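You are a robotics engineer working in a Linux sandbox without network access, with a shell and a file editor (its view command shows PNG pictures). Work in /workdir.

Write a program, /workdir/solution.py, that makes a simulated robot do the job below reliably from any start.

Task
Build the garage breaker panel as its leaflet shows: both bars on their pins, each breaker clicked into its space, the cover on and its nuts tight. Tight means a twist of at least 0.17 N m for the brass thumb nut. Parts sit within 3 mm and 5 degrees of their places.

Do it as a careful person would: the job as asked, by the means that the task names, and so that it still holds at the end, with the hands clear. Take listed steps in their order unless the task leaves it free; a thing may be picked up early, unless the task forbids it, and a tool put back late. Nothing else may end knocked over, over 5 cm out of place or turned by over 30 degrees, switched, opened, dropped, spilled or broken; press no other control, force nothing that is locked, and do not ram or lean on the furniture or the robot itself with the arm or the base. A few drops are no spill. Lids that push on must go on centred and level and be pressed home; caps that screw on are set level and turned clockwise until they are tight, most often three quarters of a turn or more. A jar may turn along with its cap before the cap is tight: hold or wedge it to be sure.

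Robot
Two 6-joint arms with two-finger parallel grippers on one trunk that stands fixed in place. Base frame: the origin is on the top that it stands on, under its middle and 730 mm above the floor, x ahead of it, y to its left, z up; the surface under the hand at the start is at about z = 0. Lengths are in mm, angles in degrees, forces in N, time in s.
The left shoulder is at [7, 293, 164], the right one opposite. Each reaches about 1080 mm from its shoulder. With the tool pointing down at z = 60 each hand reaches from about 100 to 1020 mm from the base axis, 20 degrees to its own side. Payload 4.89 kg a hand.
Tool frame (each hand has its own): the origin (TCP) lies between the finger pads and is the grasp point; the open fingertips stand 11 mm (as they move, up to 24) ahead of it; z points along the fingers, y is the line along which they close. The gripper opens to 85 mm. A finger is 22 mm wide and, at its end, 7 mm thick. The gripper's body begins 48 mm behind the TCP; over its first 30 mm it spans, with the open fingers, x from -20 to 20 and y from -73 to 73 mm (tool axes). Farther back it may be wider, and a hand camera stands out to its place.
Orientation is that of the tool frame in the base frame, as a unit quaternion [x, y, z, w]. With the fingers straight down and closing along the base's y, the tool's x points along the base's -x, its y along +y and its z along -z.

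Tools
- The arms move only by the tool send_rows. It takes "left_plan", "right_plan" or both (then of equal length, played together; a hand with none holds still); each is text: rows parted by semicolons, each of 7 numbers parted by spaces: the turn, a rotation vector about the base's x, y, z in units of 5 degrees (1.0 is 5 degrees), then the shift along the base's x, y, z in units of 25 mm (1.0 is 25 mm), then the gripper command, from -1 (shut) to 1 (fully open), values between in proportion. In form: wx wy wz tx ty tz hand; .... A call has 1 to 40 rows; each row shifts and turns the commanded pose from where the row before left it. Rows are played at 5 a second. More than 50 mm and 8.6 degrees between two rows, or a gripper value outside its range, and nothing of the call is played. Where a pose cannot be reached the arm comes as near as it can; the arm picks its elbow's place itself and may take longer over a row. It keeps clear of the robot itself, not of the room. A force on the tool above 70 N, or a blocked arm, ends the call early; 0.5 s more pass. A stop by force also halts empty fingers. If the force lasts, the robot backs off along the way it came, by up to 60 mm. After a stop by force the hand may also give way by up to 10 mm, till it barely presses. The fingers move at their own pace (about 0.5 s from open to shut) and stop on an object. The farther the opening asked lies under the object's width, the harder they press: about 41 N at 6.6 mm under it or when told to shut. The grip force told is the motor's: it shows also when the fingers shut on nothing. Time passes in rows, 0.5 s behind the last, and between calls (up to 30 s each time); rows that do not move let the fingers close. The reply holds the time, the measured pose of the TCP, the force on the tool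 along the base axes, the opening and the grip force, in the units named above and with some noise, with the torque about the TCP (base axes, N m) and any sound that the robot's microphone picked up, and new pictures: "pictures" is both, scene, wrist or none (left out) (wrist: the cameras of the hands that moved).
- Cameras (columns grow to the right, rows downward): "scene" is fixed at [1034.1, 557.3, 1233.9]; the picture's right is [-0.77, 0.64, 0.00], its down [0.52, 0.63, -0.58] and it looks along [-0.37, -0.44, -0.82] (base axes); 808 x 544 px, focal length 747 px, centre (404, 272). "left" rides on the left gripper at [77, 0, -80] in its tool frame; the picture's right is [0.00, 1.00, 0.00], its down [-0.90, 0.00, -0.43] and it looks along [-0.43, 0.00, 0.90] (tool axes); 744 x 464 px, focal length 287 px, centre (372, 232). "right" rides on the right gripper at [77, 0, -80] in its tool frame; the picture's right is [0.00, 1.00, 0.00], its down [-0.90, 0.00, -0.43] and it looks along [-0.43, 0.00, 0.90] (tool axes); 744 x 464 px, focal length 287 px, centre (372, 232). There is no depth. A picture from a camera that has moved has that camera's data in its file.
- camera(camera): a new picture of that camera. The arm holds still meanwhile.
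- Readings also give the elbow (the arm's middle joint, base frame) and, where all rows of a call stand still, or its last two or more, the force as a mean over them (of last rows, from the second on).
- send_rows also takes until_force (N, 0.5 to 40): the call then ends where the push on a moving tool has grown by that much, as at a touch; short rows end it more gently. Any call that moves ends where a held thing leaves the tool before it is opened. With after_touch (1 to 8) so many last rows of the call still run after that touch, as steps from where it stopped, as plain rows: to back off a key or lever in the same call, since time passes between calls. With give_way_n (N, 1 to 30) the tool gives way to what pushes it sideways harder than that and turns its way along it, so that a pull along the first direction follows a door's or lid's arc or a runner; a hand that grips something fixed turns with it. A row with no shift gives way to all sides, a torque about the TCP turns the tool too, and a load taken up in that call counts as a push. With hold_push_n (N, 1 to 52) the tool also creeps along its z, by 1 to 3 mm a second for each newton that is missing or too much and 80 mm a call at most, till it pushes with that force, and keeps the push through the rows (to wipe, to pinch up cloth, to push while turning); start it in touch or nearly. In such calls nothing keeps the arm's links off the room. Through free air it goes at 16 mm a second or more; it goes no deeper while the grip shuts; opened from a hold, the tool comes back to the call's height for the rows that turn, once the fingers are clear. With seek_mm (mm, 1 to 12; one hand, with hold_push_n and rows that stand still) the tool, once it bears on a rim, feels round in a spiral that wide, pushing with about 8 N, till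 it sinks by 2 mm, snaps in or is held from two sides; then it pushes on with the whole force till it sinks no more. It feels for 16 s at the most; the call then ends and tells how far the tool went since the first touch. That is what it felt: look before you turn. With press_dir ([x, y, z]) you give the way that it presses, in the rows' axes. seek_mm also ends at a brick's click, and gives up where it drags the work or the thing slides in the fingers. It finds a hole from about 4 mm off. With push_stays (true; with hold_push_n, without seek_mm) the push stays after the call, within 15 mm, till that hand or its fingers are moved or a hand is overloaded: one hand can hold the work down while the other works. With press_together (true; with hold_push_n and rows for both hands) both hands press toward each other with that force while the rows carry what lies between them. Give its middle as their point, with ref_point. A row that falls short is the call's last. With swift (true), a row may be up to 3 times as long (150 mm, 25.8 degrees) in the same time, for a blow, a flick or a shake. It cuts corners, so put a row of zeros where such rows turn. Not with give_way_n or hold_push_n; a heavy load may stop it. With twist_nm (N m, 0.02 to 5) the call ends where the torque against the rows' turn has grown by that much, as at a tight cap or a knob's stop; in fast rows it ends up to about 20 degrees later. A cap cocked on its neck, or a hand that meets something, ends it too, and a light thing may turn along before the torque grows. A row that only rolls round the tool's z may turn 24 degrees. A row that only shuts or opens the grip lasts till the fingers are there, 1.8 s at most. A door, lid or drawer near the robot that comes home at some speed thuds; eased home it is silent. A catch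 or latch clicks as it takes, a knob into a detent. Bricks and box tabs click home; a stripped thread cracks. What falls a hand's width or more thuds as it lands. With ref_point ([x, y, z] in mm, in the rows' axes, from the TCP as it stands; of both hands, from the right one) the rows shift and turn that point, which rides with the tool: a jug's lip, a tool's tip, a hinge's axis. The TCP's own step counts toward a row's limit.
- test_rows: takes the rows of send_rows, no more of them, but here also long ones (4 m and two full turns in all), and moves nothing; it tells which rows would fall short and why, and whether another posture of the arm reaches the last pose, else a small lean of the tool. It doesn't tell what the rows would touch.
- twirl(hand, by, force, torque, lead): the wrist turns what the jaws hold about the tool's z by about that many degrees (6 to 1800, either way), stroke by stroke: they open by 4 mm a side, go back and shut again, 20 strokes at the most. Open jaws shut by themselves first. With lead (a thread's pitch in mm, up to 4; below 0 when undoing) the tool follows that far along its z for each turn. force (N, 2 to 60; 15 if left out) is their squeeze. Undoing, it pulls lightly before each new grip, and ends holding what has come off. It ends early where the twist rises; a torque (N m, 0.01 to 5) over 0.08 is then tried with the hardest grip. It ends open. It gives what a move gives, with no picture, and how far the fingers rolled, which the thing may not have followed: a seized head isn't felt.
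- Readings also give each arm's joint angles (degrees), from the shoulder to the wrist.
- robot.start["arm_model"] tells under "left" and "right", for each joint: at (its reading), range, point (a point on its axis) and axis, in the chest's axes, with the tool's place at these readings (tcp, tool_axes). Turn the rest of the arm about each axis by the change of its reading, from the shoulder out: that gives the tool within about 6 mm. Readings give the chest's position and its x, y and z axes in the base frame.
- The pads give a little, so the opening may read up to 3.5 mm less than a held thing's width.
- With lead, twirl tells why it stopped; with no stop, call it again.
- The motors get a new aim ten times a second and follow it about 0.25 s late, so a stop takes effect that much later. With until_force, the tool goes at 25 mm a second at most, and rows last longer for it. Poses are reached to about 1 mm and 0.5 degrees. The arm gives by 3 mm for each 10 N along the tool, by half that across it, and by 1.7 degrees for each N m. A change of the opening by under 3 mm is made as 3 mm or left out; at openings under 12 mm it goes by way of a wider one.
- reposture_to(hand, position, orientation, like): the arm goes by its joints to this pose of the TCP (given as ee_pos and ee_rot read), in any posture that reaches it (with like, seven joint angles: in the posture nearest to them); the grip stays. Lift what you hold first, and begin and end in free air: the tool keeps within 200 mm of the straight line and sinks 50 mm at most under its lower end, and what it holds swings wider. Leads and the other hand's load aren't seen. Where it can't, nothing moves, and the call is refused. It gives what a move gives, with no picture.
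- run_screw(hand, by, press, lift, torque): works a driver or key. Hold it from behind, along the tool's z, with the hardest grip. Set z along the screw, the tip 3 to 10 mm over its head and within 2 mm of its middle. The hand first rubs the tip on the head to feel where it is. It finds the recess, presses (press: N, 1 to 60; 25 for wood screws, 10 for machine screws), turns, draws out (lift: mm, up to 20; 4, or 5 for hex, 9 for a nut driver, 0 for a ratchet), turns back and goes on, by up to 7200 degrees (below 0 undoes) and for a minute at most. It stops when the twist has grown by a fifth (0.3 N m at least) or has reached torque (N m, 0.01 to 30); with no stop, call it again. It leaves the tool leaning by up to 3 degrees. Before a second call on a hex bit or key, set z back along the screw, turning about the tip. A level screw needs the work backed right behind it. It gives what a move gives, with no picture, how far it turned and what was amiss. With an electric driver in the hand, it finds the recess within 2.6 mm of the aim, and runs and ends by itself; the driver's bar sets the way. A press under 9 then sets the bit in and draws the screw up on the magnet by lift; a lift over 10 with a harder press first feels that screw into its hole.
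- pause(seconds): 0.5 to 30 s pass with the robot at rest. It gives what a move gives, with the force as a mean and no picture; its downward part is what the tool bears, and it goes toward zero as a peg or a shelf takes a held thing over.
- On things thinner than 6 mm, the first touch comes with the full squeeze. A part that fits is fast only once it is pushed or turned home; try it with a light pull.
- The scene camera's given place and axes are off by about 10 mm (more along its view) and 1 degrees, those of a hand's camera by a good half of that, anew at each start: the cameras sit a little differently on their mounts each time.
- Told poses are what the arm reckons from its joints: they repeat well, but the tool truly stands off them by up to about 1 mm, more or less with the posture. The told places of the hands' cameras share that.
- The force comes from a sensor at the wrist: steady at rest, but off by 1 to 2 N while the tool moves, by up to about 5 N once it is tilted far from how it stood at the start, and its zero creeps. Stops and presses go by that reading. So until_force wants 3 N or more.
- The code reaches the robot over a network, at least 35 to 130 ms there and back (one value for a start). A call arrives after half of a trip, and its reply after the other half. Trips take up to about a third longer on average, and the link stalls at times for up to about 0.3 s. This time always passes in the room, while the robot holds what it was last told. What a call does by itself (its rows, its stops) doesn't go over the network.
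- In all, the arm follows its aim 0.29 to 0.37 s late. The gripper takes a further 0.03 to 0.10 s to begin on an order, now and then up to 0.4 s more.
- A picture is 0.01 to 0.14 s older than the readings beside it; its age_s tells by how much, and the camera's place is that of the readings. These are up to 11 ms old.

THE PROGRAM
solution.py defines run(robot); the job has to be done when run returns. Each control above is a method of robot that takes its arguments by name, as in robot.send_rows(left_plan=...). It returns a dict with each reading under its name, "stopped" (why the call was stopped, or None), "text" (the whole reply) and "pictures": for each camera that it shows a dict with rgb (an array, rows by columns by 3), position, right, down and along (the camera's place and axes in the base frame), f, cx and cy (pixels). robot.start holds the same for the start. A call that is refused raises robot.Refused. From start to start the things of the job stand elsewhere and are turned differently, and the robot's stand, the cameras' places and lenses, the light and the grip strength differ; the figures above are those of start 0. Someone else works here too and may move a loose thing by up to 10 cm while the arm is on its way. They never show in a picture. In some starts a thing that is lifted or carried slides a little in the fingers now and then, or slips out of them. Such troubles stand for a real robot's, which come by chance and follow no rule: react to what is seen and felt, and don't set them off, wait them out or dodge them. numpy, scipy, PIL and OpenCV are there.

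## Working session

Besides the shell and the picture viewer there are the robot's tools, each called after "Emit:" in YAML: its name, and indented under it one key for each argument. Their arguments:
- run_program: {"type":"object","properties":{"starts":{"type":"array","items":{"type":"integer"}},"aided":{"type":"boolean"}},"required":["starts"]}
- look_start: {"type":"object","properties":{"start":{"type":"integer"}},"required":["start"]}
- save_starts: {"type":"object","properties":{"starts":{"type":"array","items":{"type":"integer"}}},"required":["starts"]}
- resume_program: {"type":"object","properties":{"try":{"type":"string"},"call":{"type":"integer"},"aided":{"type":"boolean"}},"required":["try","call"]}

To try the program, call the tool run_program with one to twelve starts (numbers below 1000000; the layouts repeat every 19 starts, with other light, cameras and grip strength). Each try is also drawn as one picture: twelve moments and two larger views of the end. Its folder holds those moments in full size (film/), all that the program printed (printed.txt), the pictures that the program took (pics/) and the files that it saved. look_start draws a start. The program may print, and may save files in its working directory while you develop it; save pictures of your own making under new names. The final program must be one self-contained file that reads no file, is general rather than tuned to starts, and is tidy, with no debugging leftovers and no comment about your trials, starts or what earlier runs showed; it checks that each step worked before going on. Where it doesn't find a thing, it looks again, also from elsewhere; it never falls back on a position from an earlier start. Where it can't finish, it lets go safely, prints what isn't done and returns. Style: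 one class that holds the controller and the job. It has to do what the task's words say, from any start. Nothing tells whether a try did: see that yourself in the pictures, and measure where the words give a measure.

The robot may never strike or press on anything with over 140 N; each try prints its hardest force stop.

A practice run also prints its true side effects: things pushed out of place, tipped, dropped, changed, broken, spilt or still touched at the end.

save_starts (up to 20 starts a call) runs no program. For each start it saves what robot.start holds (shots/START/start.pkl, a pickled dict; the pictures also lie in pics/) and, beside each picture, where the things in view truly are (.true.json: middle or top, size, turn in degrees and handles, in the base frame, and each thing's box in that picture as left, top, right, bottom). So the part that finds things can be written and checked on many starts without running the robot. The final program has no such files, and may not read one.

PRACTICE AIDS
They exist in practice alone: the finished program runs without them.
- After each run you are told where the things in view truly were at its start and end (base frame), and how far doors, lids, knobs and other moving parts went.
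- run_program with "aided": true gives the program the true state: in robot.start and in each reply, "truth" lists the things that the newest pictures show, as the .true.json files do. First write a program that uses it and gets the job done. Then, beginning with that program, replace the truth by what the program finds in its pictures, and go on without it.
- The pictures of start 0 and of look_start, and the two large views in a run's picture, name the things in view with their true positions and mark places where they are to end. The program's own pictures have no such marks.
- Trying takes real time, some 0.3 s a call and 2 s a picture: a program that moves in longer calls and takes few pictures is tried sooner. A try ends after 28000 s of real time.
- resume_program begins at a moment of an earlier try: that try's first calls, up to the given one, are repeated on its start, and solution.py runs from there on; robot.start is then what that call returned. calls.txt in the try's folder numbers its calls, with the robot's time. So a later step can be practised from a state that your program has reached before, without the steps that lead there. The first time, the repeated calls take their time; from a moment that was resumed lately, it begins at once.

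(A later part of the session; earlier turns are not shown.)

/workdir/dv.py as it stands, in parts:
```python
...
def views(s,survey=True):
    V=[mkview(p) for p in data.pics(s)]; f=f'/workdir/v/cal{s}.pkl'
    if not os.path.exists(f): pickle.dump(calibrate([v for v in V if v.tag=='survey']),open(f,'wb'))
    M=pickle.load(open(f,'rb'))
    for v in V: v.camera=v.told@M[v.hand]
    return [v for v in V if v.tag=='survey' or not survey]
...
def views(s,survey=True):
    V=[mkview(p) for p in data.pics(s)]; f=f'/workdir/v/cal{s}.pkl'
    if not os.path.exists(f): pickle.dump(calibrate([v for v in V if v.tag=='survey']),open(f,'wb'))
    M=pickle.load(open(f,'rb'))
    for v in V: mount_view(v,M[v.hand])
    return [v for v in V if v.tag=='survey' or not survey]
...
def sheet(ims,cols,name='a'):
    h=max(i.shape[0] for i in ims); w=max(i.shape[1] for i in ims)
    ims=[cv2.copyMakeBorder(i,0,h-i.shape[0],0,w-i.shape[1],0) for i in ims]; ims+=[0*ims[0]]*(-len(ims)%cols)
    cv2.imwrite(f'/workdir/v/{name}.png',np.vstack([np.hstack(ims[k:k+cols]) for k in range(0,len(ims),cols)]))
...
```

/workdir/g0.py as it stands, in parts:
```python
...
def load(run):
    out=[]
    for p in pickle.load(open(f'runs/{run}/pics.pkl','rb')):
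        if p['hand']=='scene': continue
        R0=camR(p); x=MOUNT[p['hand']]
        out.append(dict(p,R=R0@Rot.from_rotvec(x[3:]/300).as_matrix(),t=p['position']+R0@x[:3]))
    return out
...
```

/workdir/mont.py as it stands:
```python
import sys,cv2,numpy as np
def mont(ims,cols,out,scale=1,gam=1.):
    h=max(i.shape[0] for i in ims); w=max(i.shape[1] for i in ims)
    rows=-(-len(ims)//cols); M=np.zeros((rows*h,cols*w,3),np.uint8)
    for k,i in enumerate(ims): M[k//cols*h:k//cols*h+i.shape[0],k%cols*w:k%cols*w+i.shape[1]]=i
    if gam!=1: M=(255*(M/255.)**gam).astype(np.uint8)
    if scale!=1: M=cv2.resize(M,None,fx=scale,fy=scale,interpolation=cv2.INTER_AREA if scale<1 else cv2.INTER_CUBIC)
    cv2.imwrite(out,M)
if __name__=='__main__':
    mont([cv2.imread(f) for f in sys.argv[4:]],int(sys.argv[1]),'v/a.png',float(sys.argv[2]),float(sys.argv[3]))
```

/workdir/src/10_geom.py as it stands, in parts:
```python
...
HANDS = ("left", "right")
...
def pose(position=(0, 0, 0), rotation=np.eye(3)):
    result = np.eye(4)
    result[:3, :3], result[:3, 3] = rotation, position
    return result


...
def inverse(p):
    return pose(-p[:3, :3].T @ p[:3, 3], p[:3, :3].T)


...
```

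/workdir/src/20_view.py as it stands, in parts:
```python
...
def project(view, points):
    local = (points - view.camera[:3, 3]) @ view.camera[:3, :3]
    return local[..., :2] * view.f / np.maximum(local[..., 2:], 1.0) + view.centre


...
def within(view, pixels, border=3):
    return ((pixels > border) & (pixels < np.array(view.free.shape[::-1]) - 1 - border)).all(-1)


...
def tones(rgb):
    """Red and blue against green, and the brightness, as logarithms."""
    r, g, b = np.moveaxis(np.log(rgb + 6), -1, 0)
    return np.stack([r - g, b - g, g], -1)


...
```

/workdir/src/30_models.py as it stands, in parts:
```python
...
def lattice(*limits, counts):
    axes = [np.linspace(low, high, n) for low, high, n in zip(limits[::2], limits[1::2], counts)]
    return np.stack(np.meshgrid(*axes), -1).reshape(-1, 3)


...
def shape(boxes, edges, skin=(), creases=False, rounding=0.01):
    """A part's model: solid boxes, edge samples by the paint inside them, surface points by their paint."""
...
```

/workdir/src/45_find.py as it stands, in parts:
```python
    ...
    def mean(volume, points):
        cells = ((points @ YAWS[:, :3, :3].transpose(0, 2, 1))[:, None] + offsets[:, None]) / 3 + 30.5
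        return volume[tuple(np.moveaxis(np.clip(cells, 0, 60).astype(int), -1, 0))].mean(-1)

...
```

```bash
cd /workdir && cat dv.py devwrap.txt ed.py par.sh detect_test.txt; ls runs
```

```text
import glob,pickle,time,os,data
for f in sorted(glob.glob('/workdir/src/[1-6]*.py')): exec(compile(open(f).read(),f,'exec'))
from mont import mont
np.set_printoptions(linewidth=200,suppress=True,precision=2)
ARM={'left':(np.array([60,420,164.]),-1),'right':(np.array([60,-420,164.]),1)}
def mkview(p):
    if 'tools' not in p:
        T=pose(p['position'],np.array([p['right'],p['down'],p['along']]).T)@inverse(CAMERA_MOUNT); p=dict(p,tools={h:T for h in HANDS},widths={h:85 for h in HANDS},truth=None,tag='')
    B=np.concatenate([placed(p['tools'][h],gripper_boxes(p['widths'][h])) for h in HANDS])
    v=take_view(p,p['hand'],B); v.tag=p['tag']; v.tools=p['tools']; v.widths=p['widths']; v.truth=p['truth']; return v
def views(s,survey=True):
    V=[mkview(p) for p in data.pics(s)]; f=f'/workdir/v/cal{s}.pkl'
    if not os.path.exists(f): pickle.dump(calibrate([v for v in V if v.tag=='survey']),open(f,'wb'))
    M=pickle.load(open(f,'rb'))
    for v in V: v.camera=v.told@M[v.hand]
    return [v for v in V if v.tag=='survey' or not survey]
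def runviews(run,s=0):
    M=pickle.load(open(f'/workdir/v/cal{s}.pkl','rb')); V=[mkview(p) for p in pickle.load(open(f'/workdir/runs/{run}/pics.pkl','rb')) if p['hand']!='scene']
    for v in V: v.camera=v.told@M[v.hand]
    return V
def views(s,survey=True):
    V=[mkview(p) for p in data.pics(s)]; f=f'/workdir/v/cal{s}.pkl'
    if not os.path.exists(f): pickle.dump(calibrate([v for v in V if v.tag=='survey']),open(f,'wb'))
    M=pickle.load(open(f,'rb'))
    for v in V: mount_view(v,M[v.hand])
    return [v for v in V if v.tag=='survey' or not survey]
def draw(v,items,others=None,crop=None,scale=2,gam=.8):
    im=cv2.resize((255*(v.rgb[:,:,::-1]/255.)**gam).astype(np.uint8),None,fx=scale,fy=scale,interpolation=cv2.INTER_CUBIC)
    for k,(m,T) in enumerate(items):
        O=np.concatenate([NO_BOXES]+[placed(t,n.boxes) for j,(n,t) in enumerate(items) if j!=k])
        i,c=visible_edges(m,T,v,O)
        for u in project(v,moved(T,m.edges[i,:3])):
            cv2.circle(im,tuple(((u+.5)*scale*16-8).astype(int)),12 if scale>1.5 else 6,(255,0,255) if k%2 else (0,255,0),-1,cv2.LINE_AA,4)
    if crop is not None:
        c,r=crop; u=((project(v,np.array(c,float))+.5)*scale).astype(int); im=cv2.copyMakeBorder(im,r,r,r,r,0); u=np.clip(u,0,[744*scale,464*scale]).astype(int); im=im[u[1]:u[1]+2*r,u[0]:u[0]+2*r]
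    return im
def T_of(t): return shift(*t['centre'][:2],t['foot_top_z'][0])@turn(Z,t['yaw'])
def show(T): return np.r_[T[:3,3],Rotation.from_matrix(T[:3,:3]).as_euler('xyz',degrees=True)]
def runviews(run,s=0):
    M=pickle.load(open(f'/workdir/v/cal{s}.pkl','rb')); V=[mkview(p) for p in pickle.load(open(f'/workdir/runs/{run}/pics.pkl','rb')) if p['hand']!='scene']
    for v in V: mount_view(v,M[v.hand])
    return V
def resid(m,items,key,others=NO_BOXES):
    R={}
    for v,T in items:
        i,c=visible_edges(m,T,v,others)
        if not len(i): continue
        o,sc,J=match_edges(m,T,v,i,c,4); d=np.linalg.norm(moved(T,m.edges[i,:3])-v.camera[:3,3],axis=1)/287
        for k,oo,ss,jj in zip(i,o*d,sc,J):
            if ss>.3: R.setdefault(key(m.edges[k],m.paints[k]),[]).append(np.r_[unit(jj[:3])@T[:3,:3],oo])
    for k in sorted(R,key=str):
        a=np.array(R[k])
        if k is None or len(a)<20: continue
        x=least_squares(lambda x:np.r_[a[:,:3]@x-a[:,3],.3*x],np.zeros(3),loss='cauchy',f_scale=.4).x
        print(k,len(a),'shift',x,'med',np.median(a[:,3]).round(2),'mad',np.median(abs(a[:,:3]@x-a[:,3])).round(2))
NAMES={'white':'white','green':'green','blue':'blue','red':'red','yellow':'yellow','silver':'neutral','copper':'ground','nut':'brass'}
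COUNT={'silver':1,'copper':1,'white':1,'green':1,'blue':4,'red':3,'yellow':1,'nut':4}
def centre(kind,T): return moved(T,(0,0,7 if kind=='nut' else 6.5 if kind in BARS else 33))
def looks(run):
    out={}
    with open(f'/workdir/runs/{run}/looks.pkl','rb') as f:
        while True:
            try: d=pickle.load(f)
            except EOFError: return out
            out[d['n']]=d
class _R:
    class Refused(Exception): pass
    start=pickle.load(open('/workdir/shots/0/start.pkl','rb'))
def at(d,mounts=None):
    """the job and the view at a look"""
    J=PanelJob(_R); st=dict(d['state']); J.fitted=[(SHAPES[k],seat) for (k,_),seat in zip(STEPS,st.pop('seats'))]; st.pop('done'); vars(J).update(st)
    J.assembly=joined([(SHAPES['panel'],np.eye(4))]+J.fitted)
    if mounts: J.mounts=mounts
    p=dict(d['picture']); p['rgb']=cv2.imdecode(p['rgb'],1); return J,J.view_of(d['hand'],p)
def sheet(ims,cols,name='a'):
    h=max(i.shape[0] for i in ims); w=max(i.shape[1] for i in ims)
    ims=[cv2.copyMakeBorder(i,0,h-i.shape[0],0,w-i.shape[1],0) for i in ims]; ims+=[0*ims[0]]*(-len(ims)%cols)
    cv2.imwrite(f'/workdir/v/{name}.png',np.vstack([np.hstack(ims[k:k+cols]) for k in range(0,len(ims),cols)]))
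def some_looks(run,keep):
    out={}
    with open(f'/workdir/runs/{run}/looks.pkl','rb') as f:
        while True:
            try: d=pickle.load(f)
            except EOFError: return out
            if keep(d['n']): out[d['n']]=d
def first_views(run,s):
    """the two start pictures and the first survey of a run"""
    L=some_looks(f'{run}_start{s}',lambda n:n<31); K=[k for k in sorted(L) if 'survey' in L[k]['stack']]
    class R(_R): start=pickle.load(open(f'/workdir/shots/{s}/start.pkl','rb'))
    J=PanelJob(R); V=[J.view_of(h,R.start['pictures'][h]) for h in HANDS]+[at(L[k])[1] for k in K]
    tr={(t['name'],tuple(np.round(t['centre']))):t for k in K for t in L[k]['truth']}
    return J,V,list(tr.values())
def six(T): return np.r_[T[:3,3],Rotation.from_matrix(T[:3,:3]).as_rotvec(degrees=True)]


# ======================= development wrapper
import pickle, sys, time, traceback, re, copy
RESUME = None
np.set_printoptions(linewidth=220, suppress=True, precision=1)
LOG = open("log.txt", "w")
LOOKS = open("looks.pkl", "wb")
def log(*a): print(*a, file=LOG, flush=True)
def six(T): return np.r_[T[:3, 3], Rotation.from_matrix(T[:3, :3]).as_rotvec(degrees=True)]
def stack():
    f, names = sys._getframe(1), []
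    while f:
        if f.f_code.co_qualname.startswith("PanelJob.") and "<" not in f.f_code.co_name: names.append(f.f_code.co_name)
        f = f.f_back
    return ">".join(n for n in names[::-1] if n not in ("build", "install", "advance", "send", "move"))
NAMES = {'white': 'white', 'green': 'green', 'blue': 'blue', 'red': 'red', 'yellow': 'yellow', 'silver': 'neutral', 'copper': 'ground', 'nut': 'brass', 'cover': 'panel cover'}
def middle(kind, T): return moved(T, (0, 0, 7 if kind == 'nut' else 6.5 if kind in BARS else 10 if kind == 'cover' else 33))
class Spy:
    def __init__(s, robot): s.r, s.start, s.Refused, s.n, s.truth, s.job = robot, robot.start, robot.Refused, 0, [], None
    def __getattr__(s, name):
        f = getattr(s.r, name)
        def call(**k):
            try: r = f(**k)
            except s.Refused as e:
                log("REFUSED", stack(), name, e); raise
            s.n += 1
            if r.get("pictures"): s.truth = r.get("truth") or []
            h = k.get("hand") or k.get("camera") or ("left" if "left_plan" in k else "right")
            rows = k.get(h + "_plan", "").count(";") + 1
            heard = re.findall(r"heard: [^\n]*", r["text"]) + re.findall(r"[^\n.]*leant[^\n.]*", r["text"])
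            if name == "camera":
                p = dict(r["pictures"][h]); p["rgb"] = cv2.imencode(".png", np.asarray(p["rgb"], np.uint8))[1]
                pickle.dump(dict(n=s.n, stack=stack(), hand=h, picture=p, state=state(s.job), truth=s.truth), LOOKS); LOOKS.flush()
                log(s.n, stack(), "CAM", h[0])
            else:
                log(s.n, "%.0f" % r["clock"], stack(), "" if name == "send_rows" else name, h[0], rows, k.get("until_force", ""), np.array(r[h + "_ee_pos"]),
                    "F", np.array(r[h + "_contact_force"]), "M %.2f %.2f %.2f" % tuple(r[h + "_torque"]), "w", r[h + "_grip_width"], (r["stopped"] or "")[:150], *heard,
                    *([r["text"][:400].replace("\n", " ")] if name == "twirl" else []))
            return r
        return call
def state(J):
    d = {k: v for k, v in vars(J).items() if k not in ("robot", "troubles", "assembly", "fitted", "reading")}
    d["done"], d["seats"] = len(J.fitted), [seat for _, seat in J.fitted]
    d["reading"] = {k: v for k, v in J.reading.items() if k not in ("pictures", "truth")}
    return d
def truth_err(kind, T):
    c = [np.array(t["centre"]) - middle(kind, T) for t in SPY.truth if t["name"].startswith(NAMES[kind])]
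    return min(c, key=np.linalg.norm) if c else None
_rated, _fit, _find = rated, fit, find_parts
def rated(kind, place, views, others, **o):
    T, q = _rated(kind, place, views, others, **o)
    who = sys._getframe(1).f_code.co_qualname
    if who.startswith("PanelJob.") and "<" not in who:
        log("     rated", who[9:], kind, "%.2f" % q, "moved", np.r_[difference(place, T)], "truth-est", truth_err(kind, T) if len(views) == 1 else "")
    return T, q
def fit(model, place, *a, **o):
    T, q = _fit(model, place, *a, **o)
    who = sys._getframe(1).f_code.co_qualname
    if who.startswith("PanelJob."): log("     fit", who[9:], len(model.boxes), "%.2f" % q, "moved", np.r_[difference(place, T)])
    return T, q
def find_parts(kind, count, *a):
    F = _find(kind, count, *a)
    log("     find", kind, count, [(middle(kind, T).round().tolist(), quarter_turns(T), round(float(q), 2)) for T, q in F[:count + 1]])
    return F
class DevJob(PanelJob):
    def plan(s, kind, seat):
        if sys._getframe(1).f_code.co_name == "advance": pickle.dump(state(s), open("state_%d.pkl" % SPY.n, "wb"))
        t = time.time(); p = super().plan(kind, seat)
        if not p:
            log("PLAN call", SPY.n, "step", len(s.fitted), kind, "NONE", "%.0fs" % (time.time() - t)); return p
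        log("PLAN call", SPY.n, "step", len(s.fitted), kind, p.part.kind, p.hand, "HANDOVER" if p.final else "ASIDE %s" % six(p.spot) if p.spot is not None else "", "cost %.1f" % p.cost,
            "part", six(p.part.place), "w", p.grasp.width, "tilt %.0f" % np.degrees(np.arccos(min(1, -(p.part.place @ p.grasp.tool)[2, 2]))))
        return p
    def gauge(s, hand, view):
        part = s.held[hand]; before = part.grip
        super().gauge(hand, view)
        log("     gauge", part.kind, "moved(tool axes)", np.r_[difference(before, part.grip)], "truth-est", truth_err(part.kind, s.tool(hand) @ part.grip))
    def take_stock(s, views):
        super().take_stock(views); log("STOCK leaflet", six(s.leaflet), "panel", six(s.panel), "missing", {k: s.missing(k) for k in NAMES if s.missing(k)})
    def advance(s, kind, seat):
        try: return super().advance(kind, seat)
        except s.troubles as e:
            log("SETBACK", e); raise
def run(robot):
    global SPY
    SPY = Spy(robot)
    if RESUME:
        d = pickle.load(open("/workdir/runs/%s/state_%d.pkl" % RESUME, "rb")); SPY.n = RESUME[1]
        SPY.start = pickle.load(open("/workdir/shots/0/start.pkl", "rb"))
    J = SPY.job = DevJob(SPY)
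    if RESUME:
        J.fitted = [(SHAPES[k], seat) for (k, _), seat in zip(STEPS, d.pop("seats"))]; d.pop("done"); vars(J).update(d); J.reading = robot.start
        J.assembly = joined([(SHAPES["panel"], np.eye(4))] + J.fitted); J.get_bearings = lambda: None
    t = time.time()
    try: J.build()
    except Exception:
        log(traceback.format_exc()); print(traceback.format_exc()[-900:])
    print("calls", SPY.n, "clock", J.reading["clock"], "real %.0f" % (time.time() - t), "cpu %.0f" % time.process_time())
def rep(f,a,b):
    f='/workdir/src/'+f; s=open(f).read(); assert s.count(a)==1,(s.count(a),a); open(f,'w').write(s.replace(a,b))
def between(f,a,b,new):
    f='/workdir/src/'+f; s=open(f).read(); assert s.count(a)==1,(s.count(a),a); i=s.index(a); j=s.index(b,i); open(f,'w').write(s[:i]+new+s[j:])
#!/bin/bash
export OMP_NUM_THREADS=1 OPENBLAS_NUM_THREADS=1
python - 0 "${@:2}" < $1 > /tmp/o0 2>&1 &
python - 1 "${@:2}" < $1 > /tmp/o1 2>&1; wait; sort -s -n /tmp/o0 /tmp/o1
from dv import *
import sys,dv
class R:
    class Refused(Exception): pass
def job(s):
    r=R(); r.start=pickle.load(open(f'shots/{s}/start.pkl','rb')); return PanelJob(r)
S=[int(a) for a in sys.argv[2:]] or list(range(19))
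for s in S[int(sys.argv[1])::2]:
    V=views(s); V=[v for k,v in enumerate(V) if k not in (3,9)]; tr=data.truth(s); t0=time.time()
    J=job(s); J.survey=lambda sp:V[2:]; J.move=J.park=lambda *a,**k:None; it=iter(V); J.view_of=lambda *a:next(it)
    VA=views(s,False)
    def close(c):
        log.append("INSPECT"); W=sorted([v for v in showing(VA,c) if not hidden(v.camera[:3,3],c[None],v.robot)[0]],key=lambda v:np.linalg.norm(v.camera[:3,3]-c))[:3]
        for v in W: mount_view(v,J.mounts[v.hand])
        return W
    J.close_looks=close
    log=[]; fp=dv.__dict__.setdefault('fp0',dv.find_parts)
    def spy(kind,n,*a):
        t=time.time();F=fp(kind,n,*a); log.append(kind[:3]+' '+' '.join(('|' if k==n else '')+'%.2f'%q for k,(T,q) in enumerate(F[:n+1]) if k>=n-1)); return F
    dv.find_parts=spy
    J.get_bearings()
    E=[]
    for t in tr:
        P=[p for p in J.loose if p.kind!='cover' and t['name'].startswith(NAMES[p.kind])]
        if P: E.append(min(np.linalg.norm(t['centre']-centre(p.kind,p.place)) for p in P))
    print(s,round(time.time()-t0),len(J.loose),'maxerr %.1f'%max(E),'; '.join(log),[quarter_turns(p.place) for p in J.loose if p.kind in (*BARS,'nut')],flush=True)
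    pickle.dump({k:getattr(J,k) for k in ('board','panel','bare_wood','ground','leaflet','leaflet_home','loose','mounts')},open(f'v/job{s}.pkl','wb'))
002_start0
003_start0
004_start0
005_start0
006_start0
007_start0
008_start0
009_start0
009_start1
009_start2
009_start3
009_start4
009_start5
009_start6
009_start7
009_start8
009_start9
010_start10
010_start11
010_start12
010_start13
010_start14
010_start15
010_start16
010_start17
010_start18
011_start0
011_start13
011_start16
011_start17
012_start1
012_start4
012_start7
012_start8
013_start1
013_start10
013_start12
013_start13
013_start14
013_start16
013_start18
013_start2
013_start4
013_start6
013_start7
013_start9
014_start0
014_start11
014_start12
014_start14
014_start18
014_start2
014_start5
014_start7
014_start8
```

```bash
cd /workdir && cat > /tmp/p.py <<'E'
from dv import *
import sys
def wood_tone(views):
    bench, seen = lattice(250, 750, -400, 400, 0, 0, counts=(51, 81, 1)), []
    for view in views:
        pixels = project(view, bench)
        column, row = pixels[within(view, pixels)].astype(int).T
        seen.append(view.smooth[row, column][view.free[row, column] > 0])
    every = tones(np.concatenate(seen))
    wood = np.median(every, axis=0); w0=wood
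    for reach in (0.15, 0.1, 0.1):
        near=np.linalg.norm(every[:, :2] - wood[:2], axis=1) < reach
        wood = np.median(every[near], axis=0)
    return wood,w0,near.mean()
for s in list(range(19))[int(sys.argv[1])::2]:
    V=views(s)
    for h in HANDS:
        W=[v for v in V if v.hand==h]; w,w0,sh=wood_tone(W); old=np.array([v.wood for v in W])
        print(s,h[0],w,w0,'%.2f'%sh,'old',np.median(old,0),old.max(0)-old.min(0),flush=True)
E
./par.sh /tmp/p.py
```

```text
0 l [ 0.17 -0.35  4.94] [ 0.14 -0.28  4.83] 0.48 old [ 0.17 -0.35  5.01] [0.02 0.03 0.18]
0 r [ 0.14 -0.32  4.87] [ 0.12 -0.28  4.73] 0.54 old [ 0.14 -0.31  4.96] [0.02 0.03 0.27]
1 l [ 0.23 -0.31  4.72] [ 0.2  -0.24  4.64] 0.47 old [ 0.23 -0.3   4.66] [0.01 0.01 0.15]
1 r [ 0.2  -0.3   4.72] [ 0.18 -0.25  4.63] 0.48 old [ 0.2  -0.29  4.73] [0.01 0.02 0.3 ]
2 l [ 0.18 -0.31  4.82] [ 0.15 -0.25  4.73] 0.49 old [ 0.18 -0.3   4.77] [0.01 0.01 0.2 ]
2 r [ 0.21 -0.34  4.95] [ 0.19 -0.3   4.79] 0.53 old [ 0.21 -0.34  4.95] [0.01 0.02 0.28]
3 l [ 0.15 -0.33  4.82] [ 0.11 -0.26  4.71] 0.47 old [ 0.15 -0.32  4.78] [0.01 0.02 0.3 ]
3 r [ 0.19 -0.33  4.75] [ 0.17 -0.3   4.6 ] 0.53 old [ 0.19 -0.32  4.87] [0.01 0.01 0.18]
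4 l [ 0.15 -0.31  4.82] [ 0.13 -0.27  4.76] 0.51 old [ 0.15 -0.3   4.87] [0.01 0.02 0.11]
4 r [ 0.11 -0.26  4.81] [ 0.09 -0.22  4.7 ] 0.50 old [ 0.11 -0.26  4.91] [0.01 0.01 0.17]
5 l [ 0.19 -0.33  4.78] [ 0.14 -0.21  4.71] 0.46 old [ 0.19 -0.33  4.74] [0.01 0.01 0.23]
5 r [ 0.15 -0.33  4.89] [ 0.13 -0.27  4.75] 0.47 old [ 0.16 -0.33  4.85] [0.01 0.01 0.3 ]
6 l [ 0.15 -0.32  4.71] [ 0.13 -0.28  4.58] 0.49 old [ 0.16 -0.32  4.71] [0.01 0.01 0.28]
6 r [-0.02 -0.04  4.58] [ 0.04 -0.12  4.61] 0.49 old [ 0.16 -0.32  4.65] [0.01 0.01 0.19]
7 l [ 0.18 -0.42  4.97] [ 0.12 -0.27  4.89] 0.43 old [ 0.18 -0.41  5.04] [0.01 0.02 0.19]
7 r [ 0.22 -0.41  4.96] [ 0.2  -0.36  4.83] 0.51 old [ 0.22 -0.4   5.04] [0.   0.01 0.18]
8 l [ 0.18 -0.33  4.77] [ 0.15 -0.29  4.66] 0.50 old [ 0.18 -0.33  4.77] [0.01 0.01 0.2 ]
8 r [ 0.16 -0.31  4.83] [ 0.15 -0.28  4.7 ] 0.54 old [ 0.16 -0.3   4.97] [0.01 0.01 0.35]
9 l [ 0.05 -0.04  4.68] [ 0.16 -0.17  4.75] 0.47 old [ 0.23 -0.33  4.81] [0.01 0.01 0.26]
9 r [ 0.19 -0.33  4.96] [ 0.17 -0.28  4.89] 0.49 old [ 0.19 -0.32  4.94] [0.01 0.02 0.19]
10 l [ 0.01 -0.    4.59] [ 0.07 -0.09  4.7 ] 0.48 old [ 0.17 -0.28  4.81] [0.   0.02 0.19]
10 r [ 0.15 -0.29  4.92] [ 0.12 -0.21  4.81] 0.47 old [ 0.15 -0.29  4.98] [0.   0.01 0.17]
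11 l [ 0.13 -0.26  4.82] [ 0.1  -0.2   4.71] 0.48 old [ 0.13 -0.25  4.85] [0.01 0.02 0.17]
11 r [ 0.12 -0.26  4.77] [ 0.11 -0.22  4.62] 0.54 old [ 0.12 -0.25  4.86] [0.01 0.01 0.25]
12 l [ 0.15 -0.29  4.8 ] [ 0.13 -0.24  4.72] 0.52 old [ 0.16 -0.29  4.79] [0.02 0.01 0.26]
12 r [ 0.17 -0.3   4.7 ] [ 0.16 -0.27  4.6 ] 0.56 old [ 0.17 -0.29  4.78] [0.02 0.02 0.23]
13 l [ 0.22 -0.34  4.7 ] [ 0.19 -0.26  4.61] 0.47 old [ 0.22 -0.33  4.75] [0.01 0.01 0.17]
13 r [ 0.21 -0.34  4.69] [ 0.19 -0.31  4.58] 0.51 old [ 0.2  -0.33  4.75] [0.01 0.01 0.3 ]
14 l [ 0.19 -0.32  4.89] [ 0.18 -0.28  4.82] 0.52 old [ 0.19 -0.32  4.88] [0.01 0.01 0.16]
14 r [ 0.2  -0.31  4.85] [ 0.19 -0.28  4.76] 0.55 old [ 0.2  -0.3   4.89] [0.01 0.02 0.21]
15 l [ 0.16 -0.3   4.67] [ 0.13 -0.23  4.56] 0.47 old [ 0.17 -0.29  4.69] [0.   0.01 0.09]
15 r [ 0.38 -0.47  4.57] [ 0.36 -0.44  4.45] 0.52 old [ 0.38 -0.46  4.69] [0.01 0.01 0.25]
16 l [ 0.15 -0.27  4.77] [ 0.13 -0.23  4.65] 0.49 old [ 0.15 -0.27  4.78] [0.01 0.01 0.23]
16 r [ 0.14 -0.27  4.73] [ 0.12 -0.24  4.63] 0.56 old [ 0.14 -0.26  4.85] [0.01 0.01 0.37]
17 l [-0.01  0.01  4.8 ] [ 0.05 -0.06  4.84] 0.49 old [ 0.17 -0.28  4.98] [0.01 0.02 0.21]
17 r [ 0.17 -0.27  4.91] [ 0.15 -0.2   4.78] 0.47 old [ 0.17 -0.26  4.98] [0.01 0.02 0.17]
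18 l [ 0.24 -0.38  4.76] [ 0.22 -0.33  4.63] 0.50 old [ 0.24 -0.37  4.8 ] [0.01 0.02 0.19]
18 r [ 0.14 -0.35  4.72] [ 0.13 -0.32  4.59] 0.54 old [ 0.14 -0.34  4.81] [0.01 0.01 0.28]
```

Emit:
save_starts:
  starts: [19,20,21,22,23,24,25,26,27,28,29,30,31,32,33,34,35,36,37,38]

```text
shots/19: start.pkl, pics/000_scene.true.json, pics/000_right.true.json, pics/000_left.true.json
shots/20: start.pkl, pics/000_scene.true.json, pics/000_right.true.json, pics/000_left.true.json
shots/21: start.pkl, pics/000_scene.true.json, pics/000_right.true.json, pics/000_left.true.json
shots/22: start.pkl, pics/000_scene.true.json, pics/000_right.true.json, pics/000_left.true.json
shots/23: start.pkl, pics/000_scene.true.json, pics/000_right.true.json, pics/000_left.true.json
shots/24: start.pkl, pics/000_scene.true.json, pics/000_right.true.json, pics/000_left.true.json
shots/25: start.pkl, pics/000_scene.true.json, pics/000_right.true.json, pics/000_left.true.json
shots/26: start.pkl, pics/000_scene.true.json, pics/000_right.true.json, pics/000_left.true.json
shots/27: start.pkl, pics/000_scene.true.json, pics/000_right.true.json, pics/000_left.true.json
shots/28: start.pkl, pics/000_scene.true.json, pics/000_right.true.json, pics/000_left.true.json
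shots/29: start.pkl, pics/000_scene.true.json, pics/000_right.true.json, pics/000_left.true.json
shots/30: start.pkl, pics/000_scene.true.json, pics/000_right.true.json, pics/000_left.true.json
shots/31: start.pkl, pics/000_scene.true.json, pics/000_right.true.json, pics/000_left.true.json
shots/32: start.pkl, pics/000_scene.true.json, pics/000_right.true.json, pics/000_left.true.json
shots/33: start.pkl, pics/000_scene.true.json, pics/000_right.true.json, pics/000_left.true.json
shots/34: start.pkl, pics/000_scene.true.json, pics/000_right.true.json, pics/000_left.true.json
shots/35: start.pkl, pics/000_scene.true.json, pics/000_right.true.json, pics/000_left.true.json
shots/36: start.pkl, pics/000_scene.true.json, pics/000_right.true.json, pics/000_left.true.json
shots/37: start.pkl, pics/000_scene.true.json, pics/000_right.true.json, pics/000_left.true.json
shots/38: start.pkl, pics/000_scene.true.json, pics/000_right.true.json, pics/000_left.true.json
```

```bash
cd /workdir && cat > /tmp/t.py <<'E'
from dv import *
ims=[]
for s in range(19,39):
    st=pickle.load(open(f'shots/{s}/start.pkl','rb'))
    for h in HANDS:
        im=cv2.resize(np.array(st['pictures'][h]['rgb'],np.uint8)[:,:,::-1],None,fx=.3,fy=.3,interpolation=cv2.INTER_AREA)
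        cv2.putText(im,f'{s}{h[0]}',(2,14),0,.5,(0,255,0),1); ims.append(im)
sheet(ims,8)
E
python - < /tmp/t.py
```

```text
(no output)
```

View /workdir/v/a.png

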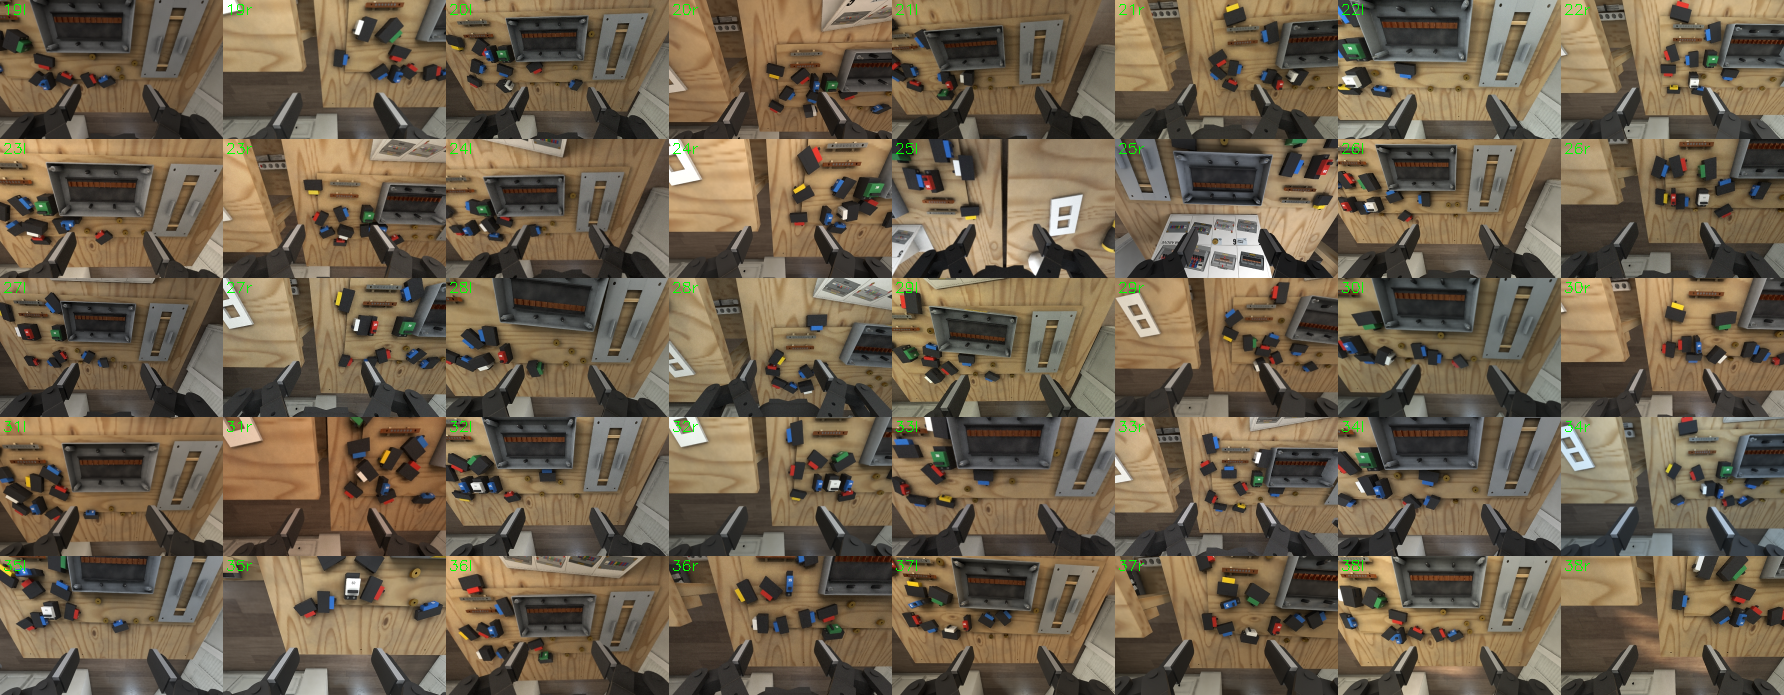

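```bash
cd /workdir && cat > /tmp/t.py <<'E'
from dv import *
import json
def tr(s):
    out={}
    for c in ('scene','left','right'):
        d=json.load(open(f'shots/{s}/pics/000_{c}.true.json'))
        d=d if isinstance(d,list) else d.get('things',d)
        for t in d: out[(t['name'],tuple(np.round(t.get('centre',t.get('middle',[0]))).astype(int).tolist()))]=t
    return sorted(out)
for s in (0,19,38,1,20,12,31):
    print(s,[ (n[:8],c) for n,c in tr(s) if n.startswith(('green','yellow','white','panel','break','leaf'))])
E
python - < /tmp/t.py
```

```text
0 [('green do', (535, -255, 31)), ('panel co', (535, 315, 34)), ('white do', (520, -359, 31)), ('yellow b', (391, -410, 21))]
19 [('green do', (535, -255, 31)), ('panel co', (535, 315, 34)), ('white do', (520, -359, 31)), ('yellow b', (391, -410, 21))]
38 [('green do', (535, -255, 31)), ('panel co', (535, 315, 34)), ('white do', (520, -359, 31)), ('yellow b', (391, -410, 21))]
1 [('green do', (586, -229, 45)), ('panel co', (578, 275, 34)), ('white do', (769, -277, 30)), ('yellow b', (543, -461, 19))]
20 [('green do', (586, -229, 45)), ('panel co', (578, 275, 34)), ('white do', (769, -277, 30)), ('yellow b', (543, -461, 19))]
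12 [('green do', (405, -430, 27)), ('panel co', (535, 315, 34)), ('white do', (586, -391, 31)), ('yellow b', (535, -309, 21))]
31 [('green do', (405, -430, 27)), ('panel co', (535, 315, 34)), ('white do', (586, -391, 31)), ('yellow b', (535, -309, 21))]
```

```bash
cd /workdir && cat > /tmp/t.py <<'E'
from dv import *
for s in list(range(0,39)):
    st=pickle.load(open(f'shots/{s}/start.pkl','rb'))
    o=[]
    for h in HANDS:
        p=st['pictures'][h]; T=pose(st[h+'_ee_pos'],Rotation.from_quat(st[h+'_ee_rot']).as_matrix())
        C=inverse(T)@pose(p['position'],np.array([p['right'],p['down'],p['along']]).T)
        o+=[np.round(st[h+'_ee_pos']).astype(int),round(p['f']),np.round(C[:3,3]).astype(int),np.array(p['rgb']).shape[:2]]
    print(s,*o,np.round(st['chest position']).astype(int))
E
python - < /tmp/t.py
```

```text
0 [557  68 348] 287 [ 76   0 -81] (464, 744) [ 597 -491  350] 287 [ 77   0 -80] (464, 744) [  0   0 164]
1 [557  64 282] 287 [ 76   0 -81] (464, 744) [ 615 -460  273] 287 [ 77   0 -79] (464, 744) [  0   0 164]
2 [542 144 365] 287 [ 77   1 -81] (464, 744) [ 640 -364  302] 287 [ 77   0 -79] (464, 744) [  0   0 164]
3 [552 102 277] 287 [ 77   1 -80] (464, 744) [ 555 -424  306] 287 [ 77   0 -80] (464, 744) [  0   0 164]
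4 [602  -1 288] 287 [ 77   1 -81] (464, 744) [ 393 -401  302] 287 [ 77   0 -79] (464, 744) [  0   0 164]
5 [550 110 330] 287 [ 77  -1 -81] (464, 744) [ 488 -276  334] 287 [ 77   0 -79] (464, 744) [  0   0 164]
6 [491 600 326] 287 [ 76   0 -81] (464, 744) [475   1 341] 287 [ 77   0 -80] (464, 744) [  0   0 164]
7 [558  66 313] 287 [ 77  -1 -81] (464, 744) [ 639 -384  259] 287 [ 78   0 -79] (464, 744) [  0   0 164]
8 [558  63 356] 287 [ 77   0 -81] (464, 744) [ 528 -502  353] 287 [ 77   0 -80] (464, 744) [  0   0 164]
9 [544 140 287] 287 [ 77  -1 -81] (464, 744) [ 477 -405  302] 287 [ 77   0 -80] (464, 744) [  0   0 164]
10 [560  45 273] 287 [ 77   0 -80] (464, 744) [ 483 -285  320] 287 [ 76   0 -79] (464, 744) [  0   0 164]
11 [553  96 322] 287 [ 77   0 -81] (464, 744) [ 568 -510  359] 287 [ 78   0 -79] (464, 744) [  0   0 164]
12 [652  69 271] 287 [ 76   0 -81] (464, 744) [ 522 -511  335] 287 [ 77   0 -80] (464, 744) [  0   0 164]
13 [474  18 271] 287 [ 77   0 -81] (464, 744) [ 483 -436  344] 287 [ 77   0 -80] (464, 744) [  0   0 164]
14 [553  98 260] 287 [ 77   1 -81] (464, 744) [ 416 -376  344] 287 [ 77   0 -79] (464, 744) [  0   0 164]
15 [538 160 299] 287 [ 77   0 -81] (464, 744) [ 636 -454  287] 287 [ 77   0 -80] (464, 744) [  0   0 164]
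16 [555  84 348] 287 [ 74   0 -75] (464, 744) [ 654 -282  272] 287 [ 78   0 -80] (464, 744) [  0   0 164]
17 [632  53 269] 287 [ 77  -1 -81] (464, 744) [ 654 -282  272] 287 [ 77   0 -80] (464, 744) [  0   0 164]
18 [552 101 333] 287 [ 77   0 -81] (464, 744) [ 587 -452  320] 287 [ 77   0 -79] (464, 744) [  0   0 164]
19 [553  94 285] 287 [ 77   0 -81] (464, 744) [ 588 -454  306] 287 [ 77   0 -79] (464, 744) [  0   0 164]
20 [561   8 334] 287 [ 77   1 -81] (464, 744) [ 450 -434  281] 287 [ 77  -1 -80] (464, 744) [  0   0 164]
21 [535 170 334] 287 [ 77   0 -81] (464, 744) [ 563 -349  295] 287 [ 77   0 -79] (464, 744) [  0   0 164]
22 [548 122 258] 287 [ 76   0 -81] (464, 744) [ 488 -344  324] 287 [ 77   0 -80] (464, 744) [  0   0 164]
23 [474 -14 260] 287 [ 77   0 -80] (464, 744) [ 409 -385  300] 287 [ 77   0 -80] (464, 744) [  0   0 164]
24 [541 150 309] 287 [ 77  -1 -81] (464, 744) [ 635 -479  268] 287 [ 77   0 -80] (464, 744) [  0   0 164]
25 [430 540 259] 287 [ 77   0 -81] (464, 744) [474 -13 286] 287 [ 77   0 -80] (464, 744) [  0   0 164]
26 [544 135 359] 287 [ 77   0 -81] (464, 744) [ 597 -382  316] 287 [ 76   0 -80] (464, 744) [  0   0 164]
27 [467  86 364] 287 [ 77   0 -80] (464, 744) [ 513 -438  302] 287 [ 77   0 -80] (464, 744) [  0   0 164]
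28 [643  78 262] 287 [ 77   0 -81] (464, 744) [ 465 -370  271] 287 [ 77   0 -80] (464, 744) [  0   0 164]
29 [549 118 316] 287 [ 77  -1 -81] (464, 744) [ 571 -436  353] 287 [ 77   0 -80] (464, 744) [  0   0 164]
30 [552 101 280] 287 [ 77   0 -81] (464, 744) [ 563 -396  288] 287 [ 76   0 -79] (464, 744) [  0   0 164]
31 [475  10 282] 287 [ 77   1 -81] (464, 744) [ 572 -504  277] 287 [ 77   0 -80] (464, 744) [  0   0 164]
32 [552  98 329] 287 [ 77  -1 -81] (464, 744) [ 564 -474  321] 287 [ 77   0 -79] (464, 744) [  0   0 164]
33 [561  17 264] 287 [ 77   0 -81] (464, 744) [ 455 -329  343] 287 [ 77   0 -80] (464, 744) [  0   0 164]
34 [552  96 264] 287 [ 77   1 -81] (464, 744) [ 493 -397  364] 287 [ 77   0 -79] (464, 744) [  0   0 164]
35 [560  30 334] 287 [ 77   0 -80] (464, 744) [ 653 -282  272] 287 [ 77   0 -80] (464, 744) [  0   0 164]
36 [474  16 300] 287 [ 77   0 -81] (464, 744) [ 654 -282  272] 287 [ 77   0 -80] (464, 744) [  0   0 164]
37 [555  84 340] 287 [ 77   0 -81] (464, 744) [ 547 -293  299] 287 [ 77   0 -79] (464, 744) [  0   0 164]
38 [560  40 316] 287 [ 77   0 -81] (464, 744) [ 658 -464  299] 287 [ 77   0 -80] (464, 744) [  0   0 164]
```

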